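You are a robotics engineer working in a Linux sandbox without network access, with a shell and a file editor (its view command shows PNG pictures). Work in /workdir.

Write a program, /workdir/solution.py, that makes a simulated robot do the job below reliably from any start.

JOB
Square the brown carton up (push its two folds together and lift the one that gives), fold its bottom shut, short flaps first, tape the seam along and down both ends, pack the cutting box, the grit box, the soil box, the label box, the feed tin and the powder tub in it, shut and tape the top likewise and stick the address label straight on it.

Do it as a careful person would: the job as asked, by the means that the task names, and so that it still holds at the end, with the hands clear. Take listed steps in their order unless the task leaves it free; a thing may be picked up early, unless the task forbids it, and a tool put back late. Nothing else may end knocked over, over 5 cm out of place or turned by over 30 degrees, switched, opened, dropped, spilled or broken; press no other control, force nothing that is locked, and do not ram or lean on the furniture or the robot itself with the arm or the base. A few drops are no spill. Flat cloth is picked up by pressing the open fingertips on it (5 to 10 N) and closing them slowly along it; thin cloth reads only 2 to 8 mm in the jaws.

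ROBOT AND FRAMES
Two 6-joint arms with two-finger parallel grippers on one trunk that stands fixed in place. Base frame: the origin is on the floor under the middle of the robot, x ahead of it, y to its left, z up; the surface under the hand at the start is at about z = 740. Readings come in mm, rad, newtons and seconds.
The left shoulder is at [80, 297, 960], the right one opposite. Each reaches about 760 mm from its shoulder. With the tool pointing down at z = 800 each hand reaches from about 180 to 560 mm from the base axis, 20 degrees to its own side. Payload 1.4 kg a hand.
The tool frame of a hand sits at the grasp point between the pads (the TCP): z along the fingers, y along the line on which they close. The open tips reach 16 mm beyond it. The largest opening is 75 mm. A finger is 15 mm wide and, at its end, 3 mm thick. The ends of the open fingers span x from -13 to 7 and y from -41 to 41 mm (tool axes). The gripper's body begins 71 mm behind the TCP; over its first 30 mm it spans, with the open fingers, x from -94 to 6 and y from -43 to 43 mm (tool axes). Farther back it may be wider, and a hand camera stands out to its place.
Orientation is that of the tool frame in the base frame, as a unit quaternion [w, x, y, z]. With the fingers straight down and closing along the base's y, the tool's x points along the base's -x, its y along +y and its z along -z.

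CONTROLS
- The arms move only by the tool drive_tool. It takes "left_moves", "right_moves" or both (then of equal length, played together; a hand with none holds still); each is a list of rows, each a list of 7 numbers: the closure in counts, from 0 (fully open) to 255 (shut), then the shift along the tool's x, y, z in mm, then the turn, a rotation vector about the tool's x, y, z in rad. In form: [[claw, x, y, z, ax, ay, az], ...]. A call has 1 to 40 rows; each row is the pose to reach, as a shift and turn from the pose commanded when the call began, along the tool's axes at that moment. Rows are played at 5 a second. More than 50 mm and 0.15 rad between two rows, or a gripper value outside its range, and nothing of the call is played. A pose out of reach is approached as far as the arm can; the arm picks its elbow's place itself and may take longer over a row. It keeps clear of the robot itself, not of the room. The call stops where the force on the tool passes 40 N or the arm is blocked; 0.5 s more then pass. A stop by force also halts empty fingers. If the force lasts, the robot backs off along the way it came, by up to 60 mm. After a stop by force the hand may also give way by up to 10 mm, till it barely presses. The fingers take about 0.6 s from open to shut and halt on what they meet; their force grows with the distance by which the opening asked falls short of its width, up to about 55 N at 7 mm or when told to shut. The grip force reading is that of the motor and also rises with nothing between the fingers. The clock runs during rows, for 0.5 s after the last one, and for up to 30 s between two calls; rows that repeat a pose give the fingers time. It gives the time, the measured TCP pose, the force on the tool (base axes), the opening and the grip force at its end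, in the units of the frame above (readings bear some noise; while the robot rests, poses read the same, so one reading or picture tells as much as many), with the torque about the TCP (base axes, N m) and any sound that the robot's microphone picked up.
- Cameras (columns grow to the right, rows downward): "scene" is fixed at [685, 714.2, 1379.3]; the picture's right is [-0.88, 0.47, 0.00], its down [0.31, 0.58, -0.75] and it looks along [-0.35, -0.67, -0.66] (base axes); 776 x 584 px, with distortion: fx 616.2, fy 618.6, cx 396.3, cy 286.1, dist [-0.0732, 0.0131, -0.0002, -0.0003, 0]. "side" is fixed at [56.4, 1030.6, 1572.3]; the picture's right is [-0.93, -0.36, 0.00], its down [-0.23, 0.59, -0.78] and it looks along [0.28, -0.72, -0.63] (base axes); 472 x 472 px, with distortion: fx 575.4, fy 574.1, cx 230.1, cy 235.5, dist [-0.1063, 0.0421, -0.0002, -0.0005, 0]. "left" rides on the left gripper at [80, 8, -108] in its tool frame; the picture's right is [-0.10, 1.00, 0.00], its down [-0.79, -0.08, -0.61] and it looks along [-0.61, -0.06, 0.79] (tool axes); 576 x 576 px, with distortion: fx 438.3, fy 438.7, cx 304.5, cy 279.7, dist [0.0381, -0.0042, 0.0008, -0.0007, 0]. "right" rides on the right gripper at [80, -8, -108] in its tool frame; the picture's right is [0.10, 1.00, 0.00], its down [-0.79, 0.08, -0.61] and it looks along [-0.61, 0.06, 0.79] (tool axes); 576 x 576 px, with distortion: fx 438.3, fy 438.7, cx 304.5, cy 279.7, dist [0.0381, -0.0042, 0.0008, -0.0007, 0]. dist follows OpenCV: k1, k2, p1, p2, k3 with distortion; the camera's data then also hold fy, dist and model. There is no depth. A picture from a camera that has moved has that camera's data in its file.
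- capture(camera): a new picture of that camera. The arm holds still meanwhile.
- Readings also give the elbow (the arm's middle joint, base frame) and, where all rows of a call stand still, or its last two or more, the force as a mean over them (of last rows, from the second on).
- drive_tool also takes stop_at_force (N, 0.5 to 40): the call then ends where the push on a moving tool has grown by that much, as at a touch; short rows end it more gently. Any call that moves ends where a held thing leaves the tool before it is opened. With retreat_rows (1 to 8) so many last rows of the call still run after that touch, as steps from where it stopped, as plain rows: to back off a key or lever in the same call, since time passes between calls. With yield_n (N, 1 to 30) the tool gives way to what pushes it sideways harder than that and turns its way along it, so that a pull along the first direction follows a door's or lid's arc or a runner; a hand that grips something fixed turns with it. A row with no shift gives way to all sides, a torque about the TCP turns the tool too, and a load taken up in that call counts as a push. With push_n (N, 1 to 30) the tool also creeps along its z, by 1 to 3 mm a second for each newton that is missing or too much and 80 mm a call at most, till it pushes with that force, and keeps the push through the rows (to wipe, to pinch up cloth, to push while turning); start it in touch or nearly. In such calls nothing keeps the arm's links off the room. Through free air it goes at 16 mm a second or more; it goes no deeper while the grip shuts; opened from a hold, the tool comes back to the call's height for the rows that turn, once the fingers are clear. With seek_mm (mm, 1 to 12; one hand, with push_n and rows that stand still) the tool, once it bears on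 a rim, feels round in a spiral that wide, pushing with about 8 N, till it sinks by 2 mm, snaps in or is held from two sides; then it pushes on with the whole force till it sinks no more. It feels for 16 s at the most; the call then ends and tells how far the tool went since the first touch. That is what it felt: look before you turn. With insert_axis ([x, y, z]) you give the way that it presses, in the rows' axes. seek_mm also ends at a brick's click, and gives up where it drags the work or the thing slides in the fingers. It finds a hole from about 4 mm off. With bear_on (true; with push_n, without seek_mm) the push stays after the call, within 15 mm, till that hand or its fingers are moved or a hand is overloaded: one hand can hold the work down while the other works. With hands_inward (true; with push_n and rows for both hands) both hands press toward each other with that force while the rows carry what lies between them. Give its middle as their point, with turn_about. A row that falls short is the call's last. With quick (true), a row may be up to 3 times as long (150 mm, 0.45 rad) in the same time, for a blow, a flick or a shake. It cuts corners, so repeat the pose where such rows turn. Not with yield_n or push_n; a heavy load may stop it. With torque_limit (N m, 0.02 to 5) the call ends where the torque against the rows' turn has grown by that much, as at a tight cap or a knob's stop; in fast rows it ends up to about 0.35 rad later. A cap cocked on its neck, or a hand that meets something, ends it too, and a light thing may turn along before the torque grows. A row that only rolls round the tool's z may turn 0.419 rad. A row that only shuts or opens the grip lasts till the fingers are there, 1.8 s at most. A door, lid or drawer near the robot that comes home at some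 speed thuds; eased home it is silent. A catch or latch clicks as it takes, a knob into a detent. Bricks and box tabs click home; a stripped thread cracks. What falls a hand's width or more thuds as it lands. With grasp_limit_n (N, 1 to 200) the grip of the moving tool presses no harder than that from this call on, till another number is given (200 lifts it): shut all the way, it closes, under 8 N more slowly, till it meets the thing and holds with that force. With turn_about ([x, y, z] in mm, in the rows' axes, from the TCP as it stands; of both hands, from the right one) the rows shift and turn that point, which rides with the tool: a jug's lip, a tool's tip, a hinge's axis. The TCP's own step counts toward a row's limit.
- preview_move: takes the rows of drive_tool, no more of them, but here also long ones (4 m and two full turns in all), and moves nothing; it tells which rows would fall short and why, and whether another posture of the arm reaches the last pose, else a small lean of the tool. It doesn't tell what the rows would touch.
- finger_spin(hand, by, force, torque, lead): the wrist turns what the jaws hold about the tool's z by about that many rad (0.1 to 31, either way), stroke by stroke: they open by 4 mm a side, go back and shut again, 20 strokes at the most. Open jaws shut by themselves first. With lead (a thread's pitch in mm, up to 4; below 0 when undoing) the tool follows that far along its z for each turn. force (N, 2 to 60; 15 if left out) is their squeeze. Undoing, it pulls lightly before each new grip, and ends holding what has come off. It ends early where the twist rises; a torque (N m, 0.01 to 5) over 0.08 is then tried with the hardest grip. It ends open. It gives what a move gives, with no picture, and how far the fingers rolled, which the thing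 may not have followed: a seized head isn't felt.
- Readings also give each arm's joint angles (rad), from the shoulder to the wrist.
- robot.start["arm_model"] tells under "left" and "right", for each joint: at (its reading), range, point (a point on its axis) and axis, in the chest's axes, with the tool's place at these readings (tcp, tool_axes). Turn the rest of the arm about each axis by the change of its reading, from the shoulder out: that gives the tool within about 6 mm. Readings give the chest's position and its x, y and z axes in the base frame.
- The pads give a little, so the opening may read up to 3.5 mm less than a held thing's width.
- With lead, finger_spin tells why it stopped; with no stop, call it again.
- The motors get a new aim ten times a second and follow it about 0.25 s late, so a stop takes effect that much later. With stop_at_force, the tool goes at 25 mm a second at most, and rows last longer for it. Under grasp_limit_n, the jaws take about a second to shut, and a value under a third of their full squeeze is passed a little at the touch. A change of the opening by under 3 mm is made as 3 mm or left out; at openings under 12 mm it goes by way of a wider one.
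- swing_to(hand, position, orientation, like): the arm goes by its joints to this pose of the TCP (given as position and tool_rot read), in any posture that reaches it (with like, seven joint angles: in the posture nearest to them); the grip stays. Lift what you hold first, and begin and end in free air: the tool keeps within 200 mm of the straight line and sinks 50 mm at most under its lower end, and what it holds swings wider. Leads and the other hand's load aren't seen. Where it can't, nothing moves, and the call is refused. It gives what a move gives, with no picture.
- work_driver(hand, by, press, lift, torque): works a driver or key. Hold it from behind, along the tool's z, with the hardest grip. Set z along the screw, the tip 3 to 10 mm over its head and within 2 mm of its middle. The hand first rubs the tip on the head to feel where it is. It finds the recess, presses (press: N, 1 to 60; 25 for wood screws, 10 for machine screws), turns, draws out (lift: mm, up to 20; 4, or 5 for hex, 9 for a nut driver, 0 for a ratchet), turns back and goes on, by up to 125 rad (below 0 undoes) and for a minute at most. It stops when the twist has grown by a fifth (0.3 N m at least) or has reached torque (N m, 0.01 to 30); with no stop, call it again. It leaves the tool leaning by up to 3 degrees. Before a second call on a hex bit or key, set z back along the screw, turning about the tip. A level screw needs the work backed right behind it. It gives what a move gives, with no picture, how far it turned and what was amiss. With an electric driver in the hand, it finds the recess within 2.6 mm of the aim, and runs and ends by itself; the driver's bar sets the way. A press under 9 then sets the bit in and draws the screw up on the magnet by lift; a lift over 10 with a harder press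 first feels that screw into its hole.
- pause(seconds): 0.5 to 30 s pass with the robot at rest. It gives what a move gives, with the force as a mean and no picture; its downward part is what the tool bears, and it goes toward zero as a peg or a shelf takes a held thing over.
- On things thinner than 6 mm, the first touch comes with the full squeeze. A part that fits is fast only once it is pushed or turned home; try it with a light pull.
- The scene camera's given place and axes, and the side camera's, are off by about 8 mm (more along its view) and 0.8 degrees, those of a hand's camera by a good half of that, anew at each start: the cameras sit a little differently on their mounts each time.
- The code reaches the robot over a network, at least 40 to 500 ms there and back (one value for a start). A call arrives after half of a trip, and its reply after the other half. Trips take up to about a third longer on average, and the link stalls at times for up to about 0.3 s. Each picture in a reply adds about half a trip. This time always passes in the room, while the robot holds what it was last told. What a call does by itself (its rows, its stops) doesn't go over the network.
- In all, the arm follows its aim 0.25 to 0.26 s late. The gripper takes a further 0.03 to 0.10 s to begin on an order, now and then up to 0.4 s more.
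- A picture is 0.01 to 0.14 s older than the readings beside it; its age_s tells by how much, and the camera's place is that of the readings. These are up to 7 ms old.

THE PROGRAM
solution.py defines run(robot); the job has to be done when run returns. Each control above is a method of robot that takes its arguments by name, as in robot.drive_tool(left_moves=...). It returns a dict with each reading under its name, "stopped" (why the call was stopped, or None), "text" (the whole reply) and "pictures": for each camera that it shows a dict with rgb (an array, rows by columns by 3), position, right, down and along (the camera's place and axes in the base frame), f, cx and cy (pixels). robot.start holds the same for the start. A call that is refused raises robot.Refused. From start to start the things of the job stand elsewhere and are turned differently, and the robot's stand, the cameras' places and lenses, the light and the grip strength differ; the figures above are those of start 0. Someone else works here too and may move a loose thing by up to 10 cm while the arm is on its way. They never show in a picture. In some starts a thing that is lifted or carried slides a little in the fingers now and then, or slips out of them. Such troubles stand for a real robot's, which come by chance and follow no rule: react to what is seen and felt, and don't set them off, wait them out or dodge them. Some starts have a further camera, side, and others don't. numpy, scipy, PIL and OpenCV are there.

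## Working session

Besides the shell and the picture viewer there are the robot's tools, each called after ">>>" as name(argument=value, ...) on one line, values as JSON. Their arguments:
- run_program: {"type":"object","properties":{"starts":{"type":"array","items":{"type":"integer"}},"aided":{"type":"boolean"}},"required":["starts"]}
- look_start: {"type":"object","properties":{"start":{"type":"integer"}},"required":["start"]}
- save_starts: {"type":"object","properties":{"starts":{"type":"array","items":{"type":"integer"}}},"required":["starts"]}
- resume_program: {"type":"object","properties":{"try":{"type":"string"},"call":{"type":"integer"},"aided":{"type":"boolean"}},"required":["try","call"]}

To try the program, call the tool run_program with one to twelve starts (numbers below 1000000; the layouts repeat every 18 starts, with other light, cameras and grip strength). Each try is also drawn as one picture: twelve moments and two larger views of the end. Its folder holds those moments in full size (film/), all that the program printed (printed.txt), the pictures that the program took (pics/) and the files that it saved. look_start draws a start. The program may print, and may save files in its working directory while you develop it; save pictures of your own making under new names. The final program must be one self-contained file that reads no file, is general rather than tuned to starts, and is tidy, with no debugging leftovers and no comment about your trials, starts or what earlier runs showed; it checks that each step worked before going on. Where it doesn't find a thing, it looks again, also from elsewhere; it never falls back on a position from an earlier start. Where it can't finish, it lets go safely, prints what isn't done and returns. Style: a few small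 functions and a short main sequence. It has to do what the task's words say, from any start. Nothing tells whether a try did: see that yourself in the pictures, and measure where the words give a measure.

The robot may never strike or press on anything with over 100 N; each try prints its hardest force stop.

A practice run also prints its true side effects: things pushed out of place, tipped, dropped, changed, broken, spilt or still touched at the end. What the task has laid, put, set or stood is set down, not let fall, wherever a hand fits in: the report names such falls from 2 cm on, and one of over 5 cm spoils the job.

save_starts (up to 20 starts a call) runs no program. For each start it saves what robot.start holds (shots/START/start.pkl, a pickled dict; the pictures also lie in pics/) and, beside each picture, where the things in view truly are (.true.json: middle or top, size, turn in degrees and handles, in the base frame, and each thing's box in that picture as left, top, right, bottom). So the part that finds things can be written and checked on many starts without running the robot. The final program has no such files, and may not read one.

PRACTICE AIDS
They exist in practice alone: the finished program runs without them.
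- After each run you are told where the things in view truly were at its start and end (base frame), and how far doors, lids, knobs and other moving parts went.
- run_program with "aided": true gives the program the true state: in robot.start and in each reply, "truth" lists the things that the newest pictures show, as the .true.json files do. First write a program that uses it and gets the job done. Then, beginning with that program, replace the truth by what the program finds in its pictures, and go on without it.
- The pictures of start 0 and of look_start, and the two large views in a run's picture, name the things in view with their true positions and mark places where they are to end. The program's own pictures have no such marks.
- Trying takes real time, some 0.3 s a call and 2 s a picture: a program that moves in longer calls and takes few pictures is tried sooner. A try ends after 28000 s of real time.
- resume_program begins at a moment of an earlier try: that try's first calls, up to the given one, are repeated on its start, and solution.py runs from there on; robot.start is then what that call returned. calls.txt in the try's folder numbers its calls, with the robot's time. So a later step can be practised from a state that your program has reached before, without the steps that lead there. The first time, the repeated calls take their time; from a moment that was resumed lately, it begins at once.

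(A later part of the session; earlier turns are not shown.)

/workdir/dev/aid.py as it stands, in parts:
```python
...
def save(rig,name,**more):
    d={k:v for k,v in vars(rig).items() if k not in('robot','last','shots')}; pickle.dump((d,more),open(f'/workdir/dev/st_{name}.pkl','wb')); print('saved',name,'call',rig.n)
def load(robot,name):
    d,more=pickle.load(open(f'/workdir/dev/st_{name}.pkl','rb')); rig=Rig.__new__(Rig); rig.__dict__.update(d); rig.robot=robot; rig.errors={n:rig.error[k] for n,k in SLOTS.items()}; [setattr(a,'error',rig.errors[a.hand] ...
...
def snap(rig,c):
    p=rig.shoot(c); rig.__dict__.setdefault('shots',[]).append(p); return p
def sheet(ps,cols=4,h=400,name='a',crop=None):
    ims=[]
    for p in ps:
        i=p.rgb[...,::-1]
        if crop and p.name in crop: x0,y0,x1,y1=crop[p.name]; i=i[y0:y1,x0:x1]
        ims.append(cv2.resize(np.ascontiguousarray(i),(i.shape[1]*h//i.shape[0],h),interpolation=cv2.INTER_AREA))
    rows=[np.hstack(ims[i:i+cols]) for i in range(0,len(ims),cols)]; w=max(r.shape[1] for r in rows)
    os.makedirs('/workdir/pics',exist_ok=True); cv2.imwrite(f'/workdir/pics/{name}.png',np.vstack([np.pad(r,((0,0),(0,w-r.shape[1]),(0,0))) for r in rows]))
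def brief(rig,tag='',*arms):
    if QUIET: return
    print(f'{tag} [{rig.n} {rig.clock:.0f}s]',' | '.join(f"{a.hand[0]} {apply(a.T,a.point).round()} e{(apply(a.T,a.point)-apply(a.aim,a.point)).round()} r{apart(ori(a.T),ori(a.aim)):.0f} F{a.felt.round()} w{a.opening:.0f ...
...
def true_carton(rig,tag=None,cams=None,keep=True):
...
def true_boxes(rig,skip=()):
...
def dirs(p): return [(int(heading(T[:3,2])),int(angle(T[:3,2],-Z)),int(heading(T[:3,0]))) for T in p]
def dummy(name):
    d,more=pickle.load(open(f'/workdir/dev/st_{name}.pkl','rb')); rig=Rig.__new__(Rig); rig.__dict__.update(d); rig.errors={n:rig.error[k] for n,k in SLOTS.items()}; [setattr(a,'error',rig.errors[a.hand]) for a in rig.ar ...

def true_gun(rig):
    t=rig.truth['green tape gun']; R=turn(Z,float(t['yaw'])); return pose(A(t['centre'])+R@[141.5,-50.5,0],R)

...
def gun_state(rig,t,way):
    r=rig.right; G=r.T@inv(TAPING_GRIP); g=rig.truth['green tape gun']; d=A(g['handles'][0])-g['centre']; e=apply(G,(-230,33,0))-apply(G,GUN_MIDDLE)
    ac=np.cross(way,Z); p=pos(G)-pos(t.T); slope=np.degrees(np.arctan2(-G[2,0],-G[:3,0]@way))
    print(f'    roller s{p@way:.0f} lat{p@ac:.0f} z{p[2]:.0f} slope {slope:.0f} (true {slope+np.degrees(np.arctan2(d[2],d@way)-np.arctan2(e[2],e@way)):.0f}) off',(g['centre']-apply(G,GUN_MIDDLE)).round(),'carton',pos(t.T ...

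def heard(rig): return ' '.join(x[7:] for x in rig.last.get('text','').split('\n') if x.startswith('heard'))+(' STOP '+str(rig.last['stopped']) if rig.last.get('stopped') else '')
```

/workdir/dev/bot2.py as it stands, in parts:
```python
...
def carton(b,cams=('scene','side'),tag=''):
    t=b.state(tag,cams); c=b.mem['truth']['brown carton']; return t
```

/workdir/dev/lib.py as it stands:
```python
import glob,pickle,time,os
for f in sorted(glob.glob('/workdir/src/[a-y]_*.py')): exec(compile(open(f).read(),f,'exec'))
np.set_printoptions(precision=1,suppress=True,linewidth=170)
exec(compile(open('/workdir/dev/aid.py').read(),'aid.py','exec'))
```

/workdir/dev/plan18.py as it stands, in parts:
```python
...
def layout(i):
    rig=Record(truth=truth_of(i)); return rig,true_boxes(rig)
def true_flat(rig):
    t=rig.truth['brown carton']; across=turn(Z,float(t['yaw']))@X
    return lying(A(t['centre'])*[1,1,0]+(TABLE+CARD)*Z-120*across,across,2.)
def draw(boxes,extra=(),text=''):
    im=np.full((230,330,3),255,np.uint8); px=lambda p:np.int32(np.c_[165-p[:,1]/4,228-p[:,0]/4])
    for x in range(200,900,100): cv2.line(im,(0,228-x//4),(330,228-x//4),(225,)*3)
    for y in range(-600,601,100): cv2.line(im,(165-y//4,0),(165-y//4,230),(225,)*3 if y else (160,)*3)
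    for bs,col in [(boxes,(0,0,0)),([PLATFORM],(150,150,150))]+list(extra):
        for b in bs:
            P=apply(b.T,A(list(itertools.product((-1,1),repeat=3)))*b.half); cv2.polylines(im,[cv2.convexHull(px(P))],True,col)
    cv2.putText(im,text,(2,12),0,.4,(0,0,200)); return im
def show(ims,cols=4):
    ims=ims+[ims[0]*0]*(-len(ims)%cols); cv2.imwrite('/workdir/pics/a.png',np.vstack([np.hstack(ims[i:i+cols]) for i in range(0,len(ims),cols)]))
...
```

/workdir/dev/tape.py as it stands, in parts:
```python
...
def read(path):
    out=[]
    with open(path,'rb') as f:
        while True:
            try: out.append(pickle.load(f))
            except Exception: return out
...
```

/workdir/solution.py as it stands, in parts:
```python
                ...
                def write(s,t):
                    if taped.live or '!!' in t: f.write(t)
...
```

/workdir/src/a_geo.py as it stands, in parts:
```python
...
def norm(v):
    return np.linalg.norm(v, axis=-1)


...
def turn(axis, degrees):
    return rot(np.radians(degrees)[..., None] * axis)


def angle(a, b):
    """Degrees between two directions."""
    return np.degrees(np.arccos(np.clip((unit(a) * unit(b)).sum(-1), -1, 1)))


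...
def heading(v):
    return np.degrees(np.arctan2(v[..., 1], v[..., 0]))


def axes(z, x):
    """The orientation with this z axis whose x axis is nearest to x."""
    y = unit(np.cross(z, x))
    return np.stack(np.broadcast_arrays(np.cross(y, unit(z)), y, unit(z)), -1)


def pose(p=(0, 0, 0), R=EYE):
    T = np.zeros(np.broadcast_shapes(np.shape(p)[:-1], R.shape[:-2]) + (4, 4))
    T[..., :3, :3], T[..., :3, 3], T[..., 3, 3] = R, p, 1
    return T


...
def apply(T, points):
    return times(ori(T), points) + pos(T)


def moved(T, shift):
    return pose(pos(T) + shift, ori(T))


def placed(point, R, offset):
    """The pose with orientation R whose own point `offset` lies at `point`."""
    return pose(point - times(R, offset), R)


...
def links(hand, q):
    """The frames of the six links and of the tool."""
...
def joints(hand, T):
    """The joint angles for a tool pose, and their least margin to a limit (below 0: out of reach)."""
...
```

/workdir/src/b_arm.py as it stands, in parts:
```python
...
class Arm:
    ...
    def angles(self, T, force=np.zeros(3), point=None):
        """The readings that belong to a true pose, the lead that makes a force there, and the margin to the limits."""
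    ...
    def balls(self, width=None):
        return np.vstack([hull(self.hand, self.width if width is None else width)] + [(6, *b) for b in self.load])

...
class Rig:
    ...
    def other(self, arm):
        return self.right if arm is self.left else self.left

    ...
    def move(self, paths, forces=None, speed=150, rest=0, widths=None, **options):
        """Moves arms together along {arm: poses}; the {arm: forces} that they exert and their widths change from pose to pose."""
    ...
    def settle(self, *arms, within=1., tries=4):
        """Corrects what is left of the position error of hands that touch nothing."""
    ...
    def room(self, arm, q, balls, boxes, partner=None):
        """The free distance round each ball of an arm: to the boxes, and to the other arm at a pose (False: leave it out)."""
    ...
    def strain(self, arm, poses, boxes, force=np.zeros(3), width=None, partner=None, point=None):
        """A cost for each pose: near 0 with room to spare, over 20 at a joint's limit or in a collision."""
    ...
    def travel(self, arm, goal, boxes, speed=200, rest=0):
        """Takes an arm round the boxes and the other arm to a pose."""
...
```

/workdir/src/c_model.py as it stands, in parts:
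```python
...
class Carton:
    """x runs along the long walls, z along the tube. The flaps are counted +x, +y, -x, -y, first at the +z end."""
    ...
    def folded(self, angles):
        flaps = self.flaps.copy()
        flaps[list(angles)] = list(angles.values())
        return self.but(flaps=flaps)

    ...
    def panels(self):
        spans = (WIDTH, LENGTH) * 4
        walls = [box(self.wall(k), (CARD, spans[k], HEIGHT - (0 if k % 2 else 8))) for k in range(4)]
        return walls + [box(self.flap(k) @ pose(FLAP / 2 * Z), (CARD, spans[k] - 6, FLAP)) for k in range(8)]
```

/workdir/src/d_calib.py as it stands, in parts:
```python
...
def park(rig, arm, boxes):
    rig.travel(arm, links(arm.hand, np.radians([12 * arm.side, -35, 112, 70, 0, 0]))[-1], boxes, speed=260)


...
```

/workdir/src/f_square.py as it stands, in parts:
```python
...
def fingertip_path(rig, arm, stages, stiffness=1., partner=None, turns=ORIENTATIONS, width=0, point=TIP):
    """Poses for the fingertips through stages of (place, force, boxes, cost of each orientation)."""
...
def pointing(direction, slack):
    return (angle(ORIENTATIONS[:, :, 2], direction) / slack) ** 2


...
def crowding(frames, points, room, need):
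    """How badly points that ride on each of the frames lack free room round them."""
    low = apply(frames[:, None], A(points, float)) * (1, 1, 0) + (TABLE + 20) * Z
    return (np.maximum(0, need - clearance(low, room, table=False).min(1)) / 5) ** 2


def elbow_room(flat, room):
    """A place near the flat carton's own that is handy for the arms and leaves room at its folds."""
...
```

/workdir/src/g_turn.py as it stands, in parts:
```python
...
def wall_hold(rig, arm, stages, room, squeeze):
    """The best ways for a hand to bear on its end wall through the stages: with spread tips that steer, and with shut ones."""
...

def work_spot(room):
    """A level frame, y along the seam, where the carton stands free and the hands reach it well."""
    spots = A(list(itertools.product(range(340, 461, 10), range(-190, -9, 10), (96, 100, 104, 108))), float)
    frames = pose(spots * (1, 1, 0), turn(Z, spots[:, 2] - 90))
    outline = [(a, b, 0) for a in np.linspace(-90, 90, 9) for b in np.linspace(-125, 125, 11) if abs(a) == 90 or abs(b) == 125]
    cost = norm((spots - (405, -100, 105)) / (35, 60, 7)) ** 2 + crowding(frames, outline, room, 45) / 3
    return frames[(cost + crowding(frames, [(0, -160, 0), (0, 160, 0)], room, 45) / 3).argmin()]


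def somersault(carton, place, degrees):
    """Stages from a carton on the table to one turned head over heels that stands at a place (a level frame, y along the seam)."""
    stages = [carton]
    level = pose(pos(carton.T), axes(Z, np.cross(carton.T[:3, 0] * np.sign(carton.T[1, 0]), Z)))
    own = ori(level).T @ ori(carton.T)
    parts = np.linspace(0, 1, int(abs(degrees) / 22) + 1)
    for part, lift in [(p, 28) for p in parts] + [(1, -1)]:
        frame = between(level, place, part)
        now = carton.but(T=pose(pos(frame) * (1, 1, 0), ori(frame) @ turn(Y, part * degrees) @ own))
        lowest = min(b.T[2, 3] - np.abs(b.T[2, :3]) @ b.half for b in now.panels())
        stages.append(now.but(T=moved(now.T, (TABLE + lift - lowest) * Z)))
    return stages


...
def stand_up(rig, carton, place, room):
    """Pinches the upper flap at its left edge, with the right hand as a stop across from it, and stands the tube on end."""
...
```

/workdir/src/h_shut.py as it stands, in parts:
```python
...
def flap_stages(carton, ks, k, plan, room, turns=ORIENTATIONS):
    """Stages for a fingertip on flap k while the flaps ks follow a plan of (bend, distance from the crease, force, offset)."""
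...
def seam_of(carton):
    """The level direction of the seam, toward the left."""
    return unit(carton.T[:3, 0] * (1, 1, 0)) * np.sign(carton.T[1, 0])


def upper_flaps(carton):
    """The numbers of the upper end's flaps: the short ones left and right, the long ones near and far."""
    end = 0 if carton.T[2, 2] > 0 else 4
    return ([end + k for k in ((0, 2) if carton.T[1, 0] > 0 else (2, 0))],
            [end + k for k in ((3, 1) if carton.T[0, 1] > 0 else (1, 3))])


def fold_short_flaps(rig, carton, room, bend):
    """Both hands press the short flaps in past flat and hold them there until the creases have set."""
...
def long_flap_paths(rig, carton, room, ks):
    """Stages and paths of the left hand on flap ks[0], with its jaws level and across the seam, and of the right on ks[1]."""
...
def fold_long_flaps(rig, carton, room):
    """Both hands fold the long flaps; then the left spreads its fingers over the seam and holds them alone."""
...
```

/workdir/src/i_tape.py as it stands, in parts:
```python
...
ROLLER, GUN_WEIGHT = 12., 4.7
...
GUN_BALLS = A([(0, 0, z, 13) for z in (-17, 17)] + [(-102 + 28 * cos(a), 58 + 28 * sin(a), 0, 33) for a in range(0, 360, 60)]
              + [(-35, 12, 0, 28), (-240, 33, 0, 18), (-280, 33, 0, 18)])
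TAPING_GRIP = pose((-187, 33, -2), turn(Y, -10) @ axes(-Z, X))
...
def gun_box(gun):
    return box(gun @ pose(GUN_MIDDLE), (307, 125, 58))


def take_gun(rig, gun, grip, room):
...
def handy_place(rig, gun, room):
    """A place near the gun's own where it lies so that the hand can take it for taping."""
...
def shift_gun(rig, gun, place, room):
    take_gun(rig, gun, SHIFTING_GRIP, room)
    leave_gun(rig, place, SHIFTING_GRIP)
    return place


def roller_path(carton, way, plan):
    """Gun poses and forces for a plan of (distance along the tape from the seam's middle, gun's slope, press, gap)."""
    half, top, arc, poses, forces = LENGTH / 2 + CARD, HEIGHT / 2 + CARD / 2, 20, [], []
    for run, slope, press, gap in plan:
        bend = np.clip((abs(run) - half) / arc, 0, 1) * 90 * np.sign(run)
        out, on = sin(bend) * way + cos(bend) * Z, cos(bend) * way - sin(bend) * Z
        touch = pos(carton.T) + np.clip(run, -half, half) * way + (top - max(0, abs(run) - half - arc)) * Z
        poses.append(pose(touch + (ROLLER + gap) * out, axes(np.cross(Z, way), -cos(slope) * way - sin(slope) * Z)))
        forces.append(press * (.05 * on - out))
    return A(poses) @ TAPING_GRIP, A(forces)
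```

View /workdir/pics/a.png

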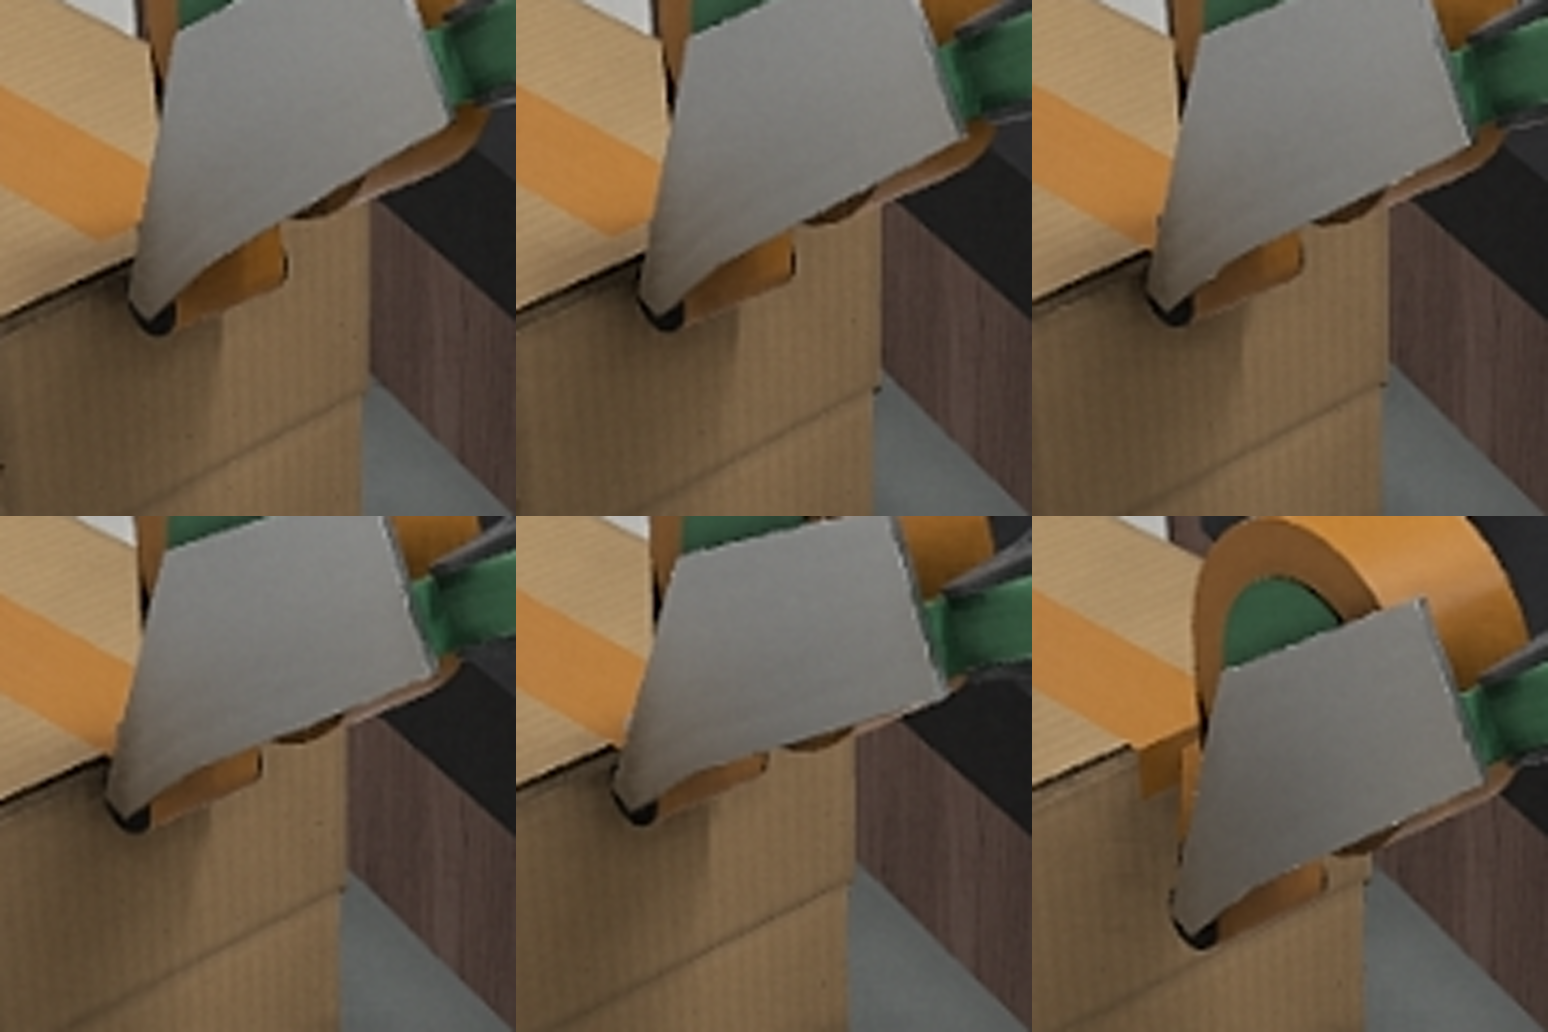

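```bash
cd /workdir/dev; cat > t3.py <<'E'
from lib import *
rig,m=dummy('ready'); H=LENGTH/2+CARD; l,r=rig.arms
r.load+=list(np.c_[apply(inv(TAPING_GRIP),A([(-290,33,0),(-260,33,0)])),(16,16)])
for z in (876,793):
 for hd,x,y in ((105,390,-120),(105,420,-60),(115,400,-120),(115,420,-60),(125,400,-120),(125,430,-60),(140,420,-100),(140,440,-40)):
  c=Carton(pose((x,y,z),turn(Z,hd)),90,[90]*4+[0 if z>800 else 90]*4); way=seam_of(c); far=np.cross(way,Z)
  out=[]
  for b in (20,30):
    P,F=roller_path(c,way,[(-H-70,86,5,0),(-H,80,5,0),(-40,60,5,0),(0,b+10,5,0),(60,b,5,0),(H,b,5,0),(H+35,b,5,0),(H+70,b,5,0)])
    rc=rig.strain(r,P,[],width=22,partner=False); mg=r.angles(P,F)[2].min()
    res=[]
    for idx in ([3,4,5,6,7],[5,6,7]):
      best=[]
      for s,lat in ((90,66),(30,66),(-30,50)):
        ok=angle(ORIENTATIONS[:,:,2],-Z)<55
        T=placed(pos(c.T)+52*Z+s*way+lat*far,ORIENTATIONS[ok],TIP)
        k=np.max([rig.strain(l,T,c.panels(),-12*Z,0,P[i],TIP) for i in idx],0); j=k.argmin()
        q=joints('left',T[j])[0]; best.append((round(k[j],1),s,int(min(rig.room(l,q,l.balls(0)[l.balls(0)[:,3]<-30],[],P[i]).min() for i in idx)),dirs([T[j]])[0]))
      res.append(min(best))
    print(z,hd,x,y,'b',b,'right',rc.max().round(1),mg.round(2),'stay',str(res[0]).replace('np.float64',''),'late',str(res[1]).replace('np.float64',''))
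E
time python t3.py
```

```text
876 105 390 -120 b 20 right 0.0 0.16 stay ((51.8), 90, -14, (-89, 44, -112)) late ((40.1), 90, -12, (-69, 48, 122))
876 105 390 -120 b 30 right 0.0 0.19 stay ((32.8), 90, 1, (-102, 51, -126)) late ((32.8), 90, 2, (-102, 51, -126))
876 105 420 -60 b 20 right 0.0 0.19 stay ((56.1), 90, -37, (-37, 45, 32)) late ((42.7), 30, -4, (-37, 45, 58))
876 105 420 -60 b 30 right 0.0 0.22 stay ((56.1), 90, -41, (-37, 45, 32)) late ((45.1), 30, -5, (-37, 45, 58))
876 115 400 -120 b 20 right 0.0 0.27 stay ((2.6), 90, 16, (-102, 51, -98)) late ((1.6), 30, 13, (-57, 40, -145))
876 115 400 -120 b 30 right 0.0 0.31 stay ((2.6), 90, 16, (-102, 51, -98)) late ((2.6), 90, 16, (-102, 51, -98))
876 115 420 -60 b 20 right 0.0 0.29 stay ((44.7), 90, -8, (-89, 44, -112)) late ((44.7), 90, 4, (-89, 44, -112))
876 115 420 -60 b 30 right 0.0 0.33 stay ((32.9), 90, -6, (-97, 28, -99)) late ((28.7), 90, -2, (-89, 44, -112))
876 125 400 -120 b 20 right 26.6 0.36 stay ((1.8), 90, 33, (-102, 51, -98)) late ((0.2), 30, 30, (-69, 48, 122))
876 125 400 -120 b 30 right 0.0 0.4 stay ((1.2), 90, 21, (-102, 51, -126)) late ((0.0), 90, 22, (-89, 44, 153))
876 125 430 -60 b 20 right 0.5 0.42 stay ((5.5), 90, 7, (-89, 44, -87)) late ((2.6), 30, 15, (-57, 40, -131))
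876 125 430 -60 b 30 right 0.0 0.46 stay ((5.5), 90, 7, (-89, 44, -87)) late ((3.1), 30, 18, (-69, 48, 122))
876 140 420 -100 b 20 right 28.6 0.46 stay ((0.0), -30, 26, (-89, 44, 168)) late ((0.0), -30, 65, (-64, 23, -125))
876 140 420 -100 b 30 right 0.0 0.53 stay ((0.0), -30, 22, (-89, 44, 168)) late ((0.0), -30, 65, (-64, 23, -125))
876 140 440 -40 b 20 right 27.1 0.56 stay ((0.6), 90, 25, (-89, 44, -87)) late ((0.1), 30, 18, (-49, 53, 154))
876 140 440 -40 b 30 right 0.0 0.67 stay ((0.0), 90, 35, (-102, 51, -126)) late ((0.0), 90, 36, (-102, 51, -126))
793 105 390 -120 b 20 right 64.5 0.16 stay ((42.6), 90, -1, (-102, 51, -98)) late ((38.2), 90, -12, (-69, 48, 122))
793 105 390 -120 b 30 right 20.5 0.19 stay ((35.0), 90, -1, (-102, 51, -98)) late ((35.0), 90, -1, (-102, 51, -98))
793 105 420 -60 b 20 right 39.0 0.19 stay ((56.1), 90, -37, (-37, 45, 32)) late ((32.6), 90, -7, (-4, 42, 156))
793 105 420 -60 b 30 right 0.1 0.22 stay ((56.1), 90, -41, (-37, 45, 32)) late ((39.9), 90, -18, (-4, 42, 134))
793 115 400 -120 b 20 right 89.2 0.27 stay ((0.0), 90, 23, (-102, 51, 145)) late ((0.0), 30, 24, (-77, 35, -137))
793 115 400 -120 b 30 right 23.6 0.31 stay ((0.0), 90, 22, (-102, 51, 145)) late ((0.0), 90, 26, (-102, 51, 145))
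793 115 420 -60 b 20 right 85.3 0.29 stay ((23.4), 90, 16, (-102, 51, -98)) late ((23.4), 90, 16, (-102, 51, -98))
793 115 420 -60 b 30 right 22.1 0.33 stay ((20.4), 90, 16, (-102, 51, -98)) late ((20.4), 90, 16, (-102, 51, -98))
793 125 400 -120 b 20 right 98.2 0.36 stay ((0.0), 90, 37, (-102, 51, 158)) late ((0.0), -30, 33, (-44, 30, -122))
793 125 400 -120 b 30 right 41.6 0.4 stay ((0.0), 90, 37, (-102, 51, 158)) late ((0.0), 30, 26, (-64, 23, -125))
793 125 430 -60 b 20 right 88.7 0.42 stay ((0.3), 90, 26, (-109, 38, -90)) late ((0.0), 30, 26, (-44, 30, -137))
793 125 430 -60 b 30 right 25.8 0.46 stay ((1.3), 90, 14, (-89, 44, 153)) late ((0.0), 90, 22, (-89, 44, 153))
793 140 420 -100 b 20 right 104.2 0.11 stay ((0.0), -30, 26, (-89, 44, 168)) late ((0.0), -30, 61, (-32, 16, -114))
793 140 420 -100 b 30 right 70.2 0.27 stay ((0.0), -30, 22, (-89, 44, 168)) late ((0.0), -30, 59, (-32, 16, -114))
793 140 440 -40 b 20 right 97.9 0.28 stay ((0.0), 30, 25, (-109, 38, -90)) late ((0.0), -30, 44, (-44, 30, -122))
793 140 440 -40 b 30 right 57.4 0.41 stay ((0.0), 90, 25, (-109, 38, -90)) late ((0.0), 30, 32, (-64, 23, -107))
real	0m17.894s
user	0m16.421s
sys	0m1.587s
```

```bash
cd /workdir/dev; cat > t3.py <<'E'
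from lib import *
import sys,io,contextlib
rig,m=dummy('ready'); H=LENGTH/2+CARD; l,r=rig.arms
gl=r.load+list(np.c_[apply(inv(TAPING_GRIP),A([(-290,33,0),(-260,33,0)])),(16,16)]); gp=r.point
cands=[(115,400,-120),(125,400,-120),(125,380,-60),(135,400,-100),(135,380,-50),(145,400,-60),(135,420,-30),(150,420,-20)]
for hd,x,y in cands[int(sys.argv[1])::2]:
 for z in (876,793):
  out=f'{hd} {x} {y} z{z}: '
  c=Carton(pose((x,y,z),turn(Z,hd)),90,[0]*4+[0 if z>800 else 90]*4); way=seam_of(c); far=np.cross(way,Z)
  r.load=[]; r.weight=0; l.point=r.point=TIP; l.width=r.width=0
  ks=upper_flaps(c)[0]; plan=[(-12, 72, 0, 0), (45, 70, 4, 0), (95, 62, 5, 0),(150 if z>800 else 120,54,4,0)]
  st={a:flap_stages(c,ks,k,plan,[]) for a,k in zip(rig.arms,ks)}; P={}; w={}
  for a in rig.arms*2: P[a]=fingertip_path(rig,a,st[a],partner=P.get(rig.other(a))); w[a.hand]=float(round(rig.worst,1))
  out+=f'short {list(w.values())} '
  c=c.folded({k:95 for k in ks}); ks=upper_flaps(c)[1]
  with contextlib.redirect_stdout(io.StringIO()) as f: cost,st,P=long_flap_paths(rig,c,[],ks[::-1])
  out+=f.getvalue().strip()+' '
  c=c.folded({k:90 for k in ks}); held=P[l][-1]; held=moved(held,-24*far)
  r.load=gl; r.point=gp; r.weight=4.7; r.width=22; l.width=50
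  b=30 if z>800 else 38
  G,F=roller_path(c,way,[(-H-70,84,5,0),(-H,80,5,0),(-80,70,5,0),(-40,65,5,0),(0,b+10,5,0),(60,b,5,0),(H,b,5,0),(H+35,b,5,0),(H+70,b,5,0)])
  out+=f'\n      gun {rig.strain(r,G,[],partner=False).max():.1f} {r.angles(G,F)[2].min():.2f} with straddle {rig.strain(r,G[:5],[],partner=held).round()}'
  best=[]
  for s,lat in ((90,66),(30,66),(-30,66)):
    ok=angle(ORIENTATIONS[:,:,2],-Z)<45
    T=placed(pos(c.T)+52*Z+s*way+lat*far,ORIENTATIONS[ok],TIP)
    k=np.max([rig.strain(l,T,c.panels(),-12*Z,0,G[i],TIP) for i in range(3,9)],0); j=k.argmin()
    best.append((float(round(k[j],1)),s,dirs([T[j]])[0]))
  out+=f' stay {min(best)}'
  if z>800:
    r.load=[]; r.weight=0; l.point=r.point=TIP
    for d in (180,-180):
      with contextlib.redirect_stdout(io.StringIO()):
        stg=somersault(c,pose((x,y,0),turn(Z,hd-90)),d); hs=[wall_hold(rig,a,stg,[],10) for a in rig.arms]
      out+=f'\n      over {d} '+str([[float(round(h.cost,1)) for h in x] for x in hs])
  print(out,flush=True)
E
(python t3.py 0 > /tmp/o0 2>&1 & python t3.py 1 > /tmp/o1 2>&1; wait); cat /tmp/o0 /tmp/o1
```

```text
115 400 -120 z876: short [4.4, 24.2] long [3, 1] 0.3 [(20, 20, 112), (40, 29, 120)] 5.7 [(-95, 49, 84), (-95, 49, 84)] 
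      gun 0.0 0.31 with straddle [ 0.  0.  0.  0. 81.] stay (7.7, 90, (-109, 38, -90))
      over 180 [[158.2, 4.6], [275.8, 5.6]]
      over -180 [[80.5, 4.6], [259.6, 5.6]]
115 400 -120 z793: short [1.3, 2.6] long [3, 1] 0.4 [(20, 20, 112), (40, 29, 120)] 2.2 [(-110, 30, -110), (-110, 30, -110)] 
      gun 0.0 0.35 with straddle [ 0.  0.  0.  1. 76.] stay (3.8, 90, (-109, 38, -90))
125 380 -60 z876: short [7.8, 3.6] long [3, 1] 0.3 [(40, 29, -43), (40, 29, -43)] 3.7 [(-100, 40, -100), (-100, 30, -100)] 
      gun 0.0 0.35 with straddle [ 0.  0.  0.  1. 83.] stay (6.8, 90, (-89, 44, -87))
      over 180 [[220.7, 4.8], [277.3, 6.4]]
      over -180 [[239.0, 4.8], [275.3, 6.4]]
125 380 -60 z793: short [3.5, 2.7] long [3, 1] 0.4 [(40, 29, -43), (40, 29, -43)] 3.5 [(-100, 40, -100), (-100, 30, -100)] 
      gun 33.5 0.39 with straddle [ 0.  0.  0.  1. 75.] stay (2.7, 90, (-89, 44, 153))
135 380 -50 z876: short [3.4, 23.6] long [3, 1] 0.3 [(40, 29, 120), (40, 29, 120)] 3.3 [(-90, 49, 89), (-90, 49, 89)] 
      gun 0.0 0.45 with straddle [ 0.  0.  0.  0. 81.] stay (3.1, 90, (-89, 44, -87))
      over 180 [[160.1, 7.1], [315.1, 9.1]]
      over -180 [[221.1, 7.1], [300.8, 9.1]]
135 380 -50 z793: short [1.2, 2.4] long [3, 1] 0.3 [(40, 29, 120), (40, 29, 120)] 3.3 [(-90, 49, 89), (-90, 49, 89)] 
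      gun 54.9 0.50 with straddle [ 0.  0.  0.  0. 73.] stay (0.0, 90, (-109, 38, -90))
135 420 -30 z876: short [3.4, 23.5] long [3, 1] 0.3 [(40, 29, 120), (40, 29, 120)] 3.3 [(-90, 49, 89), (-90, 49, 89)] 
      gun 0.0 0.55 with straddle [ 0.  0.  0.  0. 81.] stay (5.3, 90, (-89, 44, -87))
      over 180 [[199.1, 5.3], [342.2, 8.9]]
      over -180 [[147.0, 5.3], [402.0, 8.9]]
135 420 -30 z793: short [1.2, 1.8] long [3, 1] 0.3 [(40, 29, 120), (40, 29, 120)] 3.3 [(-90, 49, 89), (-90, 49, 89)] 
      gun 29.5 0.61 with straddle [ 0.  0.  0.  0. 73.] stay (0.3, 90, (-89, 44, -87))
125 400 -120 z876: short [6.7, 3.8] long [3, 1] 0.6 [(27, 39, 116), (27, 39, 116)] 3.3 [(-100, 49, 79), (-100, 49, 79)] 
      gun 0.0 0.40 with straddle [ 0.  0.  0.  0. 92.] stay (1.4, 90, (-89, 44, 153))
      over 180 [[143.6, 4.8], [303.6, 6.4]]
      over -180 [[166.5, 4.8], [303.2, 6.4]]
125 400 -120 z793: short [2.5, 2.6] long [3, 1] 0.6 [(27, 39, 116), (27, 39, 116)] 3.3 [(-100, 49, 79), (-100, 49, 79)] 
      gun 20.4 0.45 with straddle [ 0.  0.  0.  0. 75.] stay (1.3, 90, (-109, 38, -90))
135 400 -100 z876: short [3.5, 23.6] long [3, 1] 0.3 [(40, 29, 120), (40, 29, 120)] 3.3 [(-90, 49, 89), (-90, 49, 89)] 
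      gun 0.0 0.50 with straddle [ 0.  0.  0.  0. 80.] stay (0.0, 30, (-109, 38, 172))
      over 180 [[98.6, 5.4], [323.0, 8.7]]
      over -180 [[164.8, 5.4], [324.2, 8.6]]
135 400 -100 z793: short [1.1, 2.4] long [3, 1] 0.3 [(40, 29, 120), (40, 29, 120)] 3.3 [(-90, 49, 89), (-90, 49, 89)] 
      gun 56.5 0.42 with straddle [ 0.  0.  0.  0. 73.] stay (0.0, -30, (-89, 44, 168))
145 400 -60 z876: short [6.0, 7.3] long [3, 1] 0.3 [(40, 29, 136), (40, 29, 136)] 3.3 [(-80, 49, 99), (-80, 49, 99)] 
      gun 0.0 0.57 with straddle [ 0.  0.  0.  0. 76.] stay (0.0, -30, (-89, 44, -178))
      over 180 [[101.6, 7.6], [372.5, 13.4]]
      over -180 [[121.1, 7.6], [370.4, 13.4]]
145 400 -60 z793: short [1.4, 1.7] long [3, 1] 0.3 [(40, 29, 136), (40, 29, 136)] 3.3 [(-80, 49, 99), (-80, 49, 99)] 
      gun 56.8 0.41 with straddle [ 0.  0.  0.  0. 70.] stay (0.0, -30, (-109, 38, -155))
150 420 -20 z876: short [6.2, 22.4] long [3, 1] 0.3 [(40, 29, 136), (40, 29, 136)] 3.3 [(-75, 49, 104), (-75, 49, 104)] 
      gun 0.0 0.58 with straddle [ 0.  0.  0.  0. 73.] stay (0.0, -30, (-109, 38, -90))
      over 180 [[114.0, 8.2], [573.9, 13.2]]
      over -180 [[151.5, 8.2], [552.6, 13.4]]
150 420 -20 z793: short [1.4, 1.2] long [3, 1] 0.3 [(40, 29, 136), (40, 29, 136)] 3.3 [(-75, 49, 104), (-75, 49, 104)] 
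      gun 56.0 0.38 with straddle [ 0.  0.  0.  0. 68.] stay (0.0, -30, (-109, 38, -90))
```

```bash
cd /workdir; python - <<'E'
s=open('src/g_turn.py').read()
i=s.index("def work_spot"); j=s.index("def somersault")
s=s[:i]+'''def work_spot(room):
    """A level frame, y along the seam, where the carton stands free and the hands reach it well."""
    spots = A(list(itertools.product(range(350, 471, 10), range(-170, 21, 10), range(114, 131, 4))), float)
    frames = pose(spots * (1, 1, 0), turn(Z, spots[:, 2] - 90))
    outline = [(a, b, 0) for a in np.linspace(-90, 90, 9) for b in np.linspace(-125, 125, 11) if abs(a) == 90 or abs(b) == 125]
    cost = norm((spots - (415, -100, 120)) / (25, 50, 6)) ** 2 + crowding(frames, outline, room, 40) / 3
    cost += crowding(frames, [(a, b, 0) for a in (-25, 25) for b in (-190, -160, 150)], room, 25) / 3
    return frames[cost.argmin()]


'''+s[j:]
open('src/g_turn.py','w').write(s)
E
cd dev; cat > t3.py <<'E'
from plan18 import *
ims=[]
for i in range(18):
    rig,room=layout(i); T=work_spot(room); f=true_flat(rig); g=elbow_room(f,room)
    ims.append(draw(room,[([box(T,(177,247,10)),box(T@pose((0,-180,0)),(58,110,10))],(0,0,220)),([box(g.T,(410,10,273))],(0,160,0))],f'{i} {pos(T)[:2].round()} {heading(T[:3,1]):.0f}'))
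show(ims,5)
E
python t3.py
```

```text
(no output)
```

View /workdir/pics/a.png

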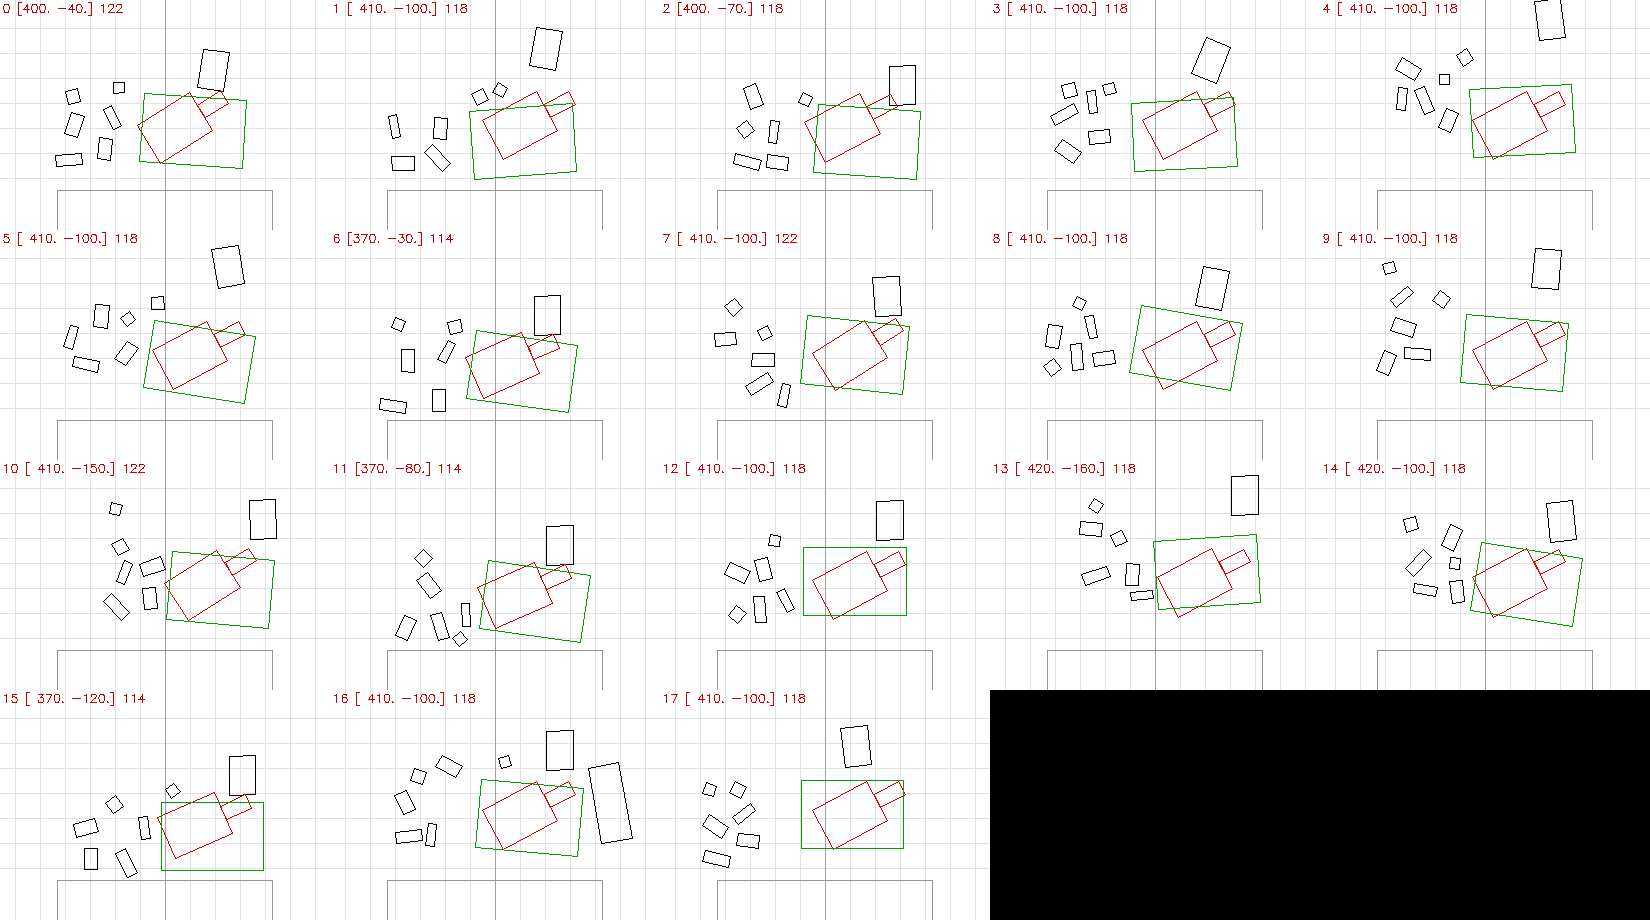

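```bash
cd /workdir; python - <<'E'
s=open('src/i_tape.py').read()
i=s.index("def roller_path")
s=s[:i]+'''END, TOP, PRESS = LENGTH / 2 + CARD + ROLLER, HEIGHT / 2 + CARD / 2, 6.


def roller_path(carton, plan):
    """Hand poses and forces for a plan of (roller's place along the seam, its height over the top, gun's slope, press along, press down)."""
    way, (run, rise, slope, along, down) = seam_of(carton), A(plan, float).T[..., None]
    places = pos(carton.T) + run * way + (TOP + ROLLER + rise) * Z
    return pose(places, axes(np.cross(Z, way), -cos(slope) * way - sin(slope) * Z)) @ TAPING_GRIP, along * way - down * Z


def tape_seam(rig, carton, room):
    """Rolls tape up the right end, along the seam and down the left end, while the left hand steadies the carton."""
    left, right = rig.arms
    way, boxes = seam_of(carton), room + carton.panels()
    far, top = np.cross(way, Z), pos(carton.T) + TOP * Z

    def roll(*plan):
        path, forces = roller_path(carton, plan)
        for p, T, f in zip(plan, path, forces):
            rig.move({right: T}, {right: f}, speed=45); print(p, heard(rig), end=''); gun_state(rig, true_carton(rig, None, ['side'], keep=False), way)  # DEV

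    right.point = apply(inv(TAPING_GRIP), (0, 0, 0))
    slope = min((30, 36, 42, 48), key=lambda b: b / 10 + rig.strain(right, roller_path(carton, [(END, -57, b, 0, 0)])[0], room, partner=False)[0])
    rig.travel(right, roller_path(carton, [(-END - 20, -57, 84, 0, 0)])[0][0], boxes)
    rig.settle(right, within=2, tries=2)
    roll((-END - 2, -57, 84, 0, 0), (-END, -57, 84, PRESS, 0), (-END, -24, 84, PRESS, 0), (-END - 4, -24, 82, 0, 0),
         (-END - 3, 5, 80, 0, 0), (-END + 22, 4, 78, 0, 0), (-END + 22, 0, 78, 0, PRESS), (-40, 0, 65, 0, PRESS))
    snap(rig, 'left'); snap(rig, 'scene')  # DEV
    passing = roller_path(carton, [(-40, 0, 65, 0, 0), (0, 0, slope + 10, 0, 0), (60, 0, slope, 0, 0), (END, 4, slope, 0, 0), (END, -57, slope, 0, 0)])[0]
    places = [top + 60 * way + 105 * far + 25 * Z] * 4 + [top + 20 * way + 20 * far + 15 * Z] + [top + 20 * way + 20 * far] * 2
    stages = [(p, -14 * Z * (i > 4), boxes, pointing(-Z, 35)) for i, p in enumerate(places)]
    path = fingertip_path(rig, left, stages, 10, passing[[0, 1, 2, 3, 3, 3, 4]]); print('  steady', slope, rig.worst, dirs(path))  # DEV
    rig.move({left: [left.aim, moved(left.aim, 20 * Z)]}, {left: 0 * Z})
    left.width = 0
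    rig.travel(left, path[1], boxes); brief(rig, 'waiting')  # DEV
    roll((0, 0, slope + 10, 0, PRESS), (60, 0, slope, 0, PRESS), (END - 22, 0, slope, 0, PRESS))
    rig.move({left: path[[3, 4, 5, 5]]}, {left: [0 * Z, 0 * Z, 0 * Z, -16 * Z]}, speed=80); brief(rig, 'steady'); snap(rig, 'scene')  # DEV
    save(rig, 'edge', c=carton, room=room, slope=slope)  # DEV
    roll((END - 22, 4, slope, 0, 0), (END + 5, 5, slope, 0, 0), (END + 5, -26, slope, 0, 0), (END, -26, slope, -PRESS, 0),
         (END, -57, slope, -PRESS, 0), (END + 12, -57, slope, 0, 0)); snap(rig, 'scene')  # DEV
    rig.move({left: [left.aim, path[4], path[3]]}, {left: 0 * Z})
    rig.travel(left, links('left', np.radians([60, -35, 112, 70, 0, 0]))[-1], boxes)
    roll((END + 25, -40, 60, 0, 0), (END + 40, 70, 65, 0, 0))
'''
open('src/i_tape.py','w').write(s)
s=open('src/i_tape.py').read().replace("(-240, 33, 0, 18), (-280, 33, 0, 18)]","(-230, 33, 0, 18), (-255, 33, 0, 18), (-282, 33, 0, 18)]")
open('src/i_tape.py','w').write(s)
E
cat > dev/exp.py <<'E'
from lib import *
REPLAY=False
def run(robot):
    rig,m=load(robot,'sq6850'); c=true_carton(rig,'lying'); room=true_boxes(rig); gun=true_gun(rig); home=gun; rest=true_boxes(rig,('green tape gun',))
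    place=work_spot(room); print('place',pos(place),heading(place[:3,1]))
    stand_up(rig,c,place,room); c=true_carton(rig,'stands')
    if c.T[2,2]<.99: return
    fold_short_flaps(rig,c,room,150); c=true_carton(rig,'short')
    if min(c.flaps[[0,2]])<84: return
    gun=shift_gun(rig,gun,handy_place(rig,gun,rest+c.panels()),rest+c.panels()); park(rig,rig.right,rest+c.panels()+[gun_box(gun)])
    save(rig,'pre',c=c,room=rest,gun=gun,home=home)
    c=fold_long_flaps(rig,c,rest+[gun_box(gun)]); c=true_carton(rig,'held')
    if min(c.flaps[[1,3]])<85: return
    take_gun(rig,gun,TAPING_GRIP,rest+c.panels()); save(rig,'ready',c=c,room=rest,gun=gun,home=home); rig.hush=True; rig.shots=[]
    tape_seam(rig,c,rest); true_carton(rig,'end')
    sheet(rig.shots,3,480,crop={'side':(130,0,400,270),'scene':(150,0,500,350)})
E
rm -f dev/log* pics/a.png
```

```text
(no output)
```

>>> resume_program(try="059_start0", call=40, aided=true)

```text
start 0: the program ran to its end; ended at 261 s after 146 calls; force stops 0; side effects: pk gun is still touched; picture: runs/072_start0/film.png
truly, at the start (base frame, mm): brown carton middle [429.0, 21.0, 742.0], turned -90.0 degrees; cutting box middle [272.0, 385.0, 760.0], turned 95.0 degrees; brown carton inside top [384.0, 21.0, 828.0], turned -90.0 degrees; grit box middle [316.0, 240.0, 759.0], turned 174.0 degrees; soil box middle [412.0, 363.0, 760.0], turned -18.0 degrees; label box middle [443.0, 209.0, 752.0], turned 26.0 degrees; feed tin middle [526.0, 367.0, 759.0], turned 14.0 degrees; powder tub middle [561.0, 184.0, 760.0], turned 93.0 degrees; address label middle [611.0, -191.0, 815.0], turned -98.0 degrees; brown carton front bottom flap middle [335.0, 22.0, 742.0], turned to 0.0 degrees (shut 90.0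, open 0.0); brown carton left bottom flap middle [339.0, 57.0, 749.0], turned to 0.0 degrees (shut 90.0, open 0.0); brown carton back bottom flap middle [334.0, -148.0, 752.0], turned to 0.0 degrees (shut 90.0, open 0.0); brown carton left wall middle [429.0, 56.0, 749.0], turned to 2.0 degrees (shut 90.0, open 0.0); brown carton back wall middle [428.0, -149.0, 752.0], turned to 178.0 degrees (shut 90.0, open 0.0); brown carton left top flap middle [519.0, 56.0, 749.0], turned to 0.0 degrees (shut 90.0, open 0.0); brown carton front top flap middle [523.0, 21.0, 742.0], turned to 0.0 degrees (shut 90.0, open 0.0)
truly, at the end (base frame, mm): brown carton middle [319.0, -94.0, 876.0], turned -57.0 degrees; cutting box middle [272.0, 385.0, 760.0], turned 95.0 degrees; brown carton inside top [392.0, -47.0, 921.0], turned -57.0 degrees; grit box middle [316.0, 240.0, 759.0], turned 174.0 degrees; soil box middle [412.0, 363.0, 760.0], turned -18.0 degrees; label box middle [443.0, 209.0, 752.0], turned 26.0 degrees; feed tin middle [526.0, 367.0, 759.0], turned 14.0 degrees; powder tub middle [561.0, 184.0, 760.0], turned 93.0 degrees; address label middle [611.0, -191.0, 815.0], turned -98.0 degrees; green tape gun middle [269.0, 126.0, 1043.0], turned -62.0 degrees; brown carton left wall middle [326.0, 56.0, 876.0], turned to 90.3 degrees (shut 90.0, open 0.0); brown carton left bottom flap middle [349.0, 20.0, 920.0], turned to 93.7 degrees (shut 90.0, open 0.0); brown carton back bottom flap middle [428.0, -22.0, 927.0], turned to 90.4 degrees (shut 90.0, open 0.0); brown carton front bottom flap middle [355.0, -70.0, 927.0], turned to 90.5 degrees (shut 90.0, open 0.0); brown carton left top flap middle [326.0, 56.0, 787.0], turned to 0.0 degrees (shut 90.0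, open 0.0); brown carton back wall middle [464.0, 1.0, 876.0], turned to 89.7 degrees (shut 90.0, open 0.0)
truly, parts that move: brown carton front bottom flap turns from 90 (shut) to 0 (open) degrees: 0 at the start, 0 to 90.7 on the way, 90.5 at the end; brown carton left bottom flap turns from 90 (shut) to 0 (open) degrees: 0 at the start, 0 to 149.3 on the way, 93.7 at the end; brown carton back bottom flap turns from 90 (shut) to 0 (open) degrees: 0 at the start, 0 to 90.6 on the way, 90.4 at the end; brown carton left wall turns from 90 (shut) to 0 (open) degrees: 2 at the start, 2 to 135 on the way, 90.3 at the end; brown carton back wall turns from 90 (shut) to 0 (open) degrees: 178 at the start, 45 to 178 on the way, 89.7 at the end; brown carton left top flap turns from 90 (shut) to 0 (open) degrees: 0 at the start, 0 to 0 on the way, 0 at the end; brown carton front top flap turns from 90 (shut) to 0 (open) degrees: 0 at the start, -2.5 to 0.5 on the way, 0.5 at the end; brown carton back top flap turns from 90 (shut) to 0 (open) degrees: 0 at the start, -0.4 to 0.5 on the way, -0.4 at the end
```

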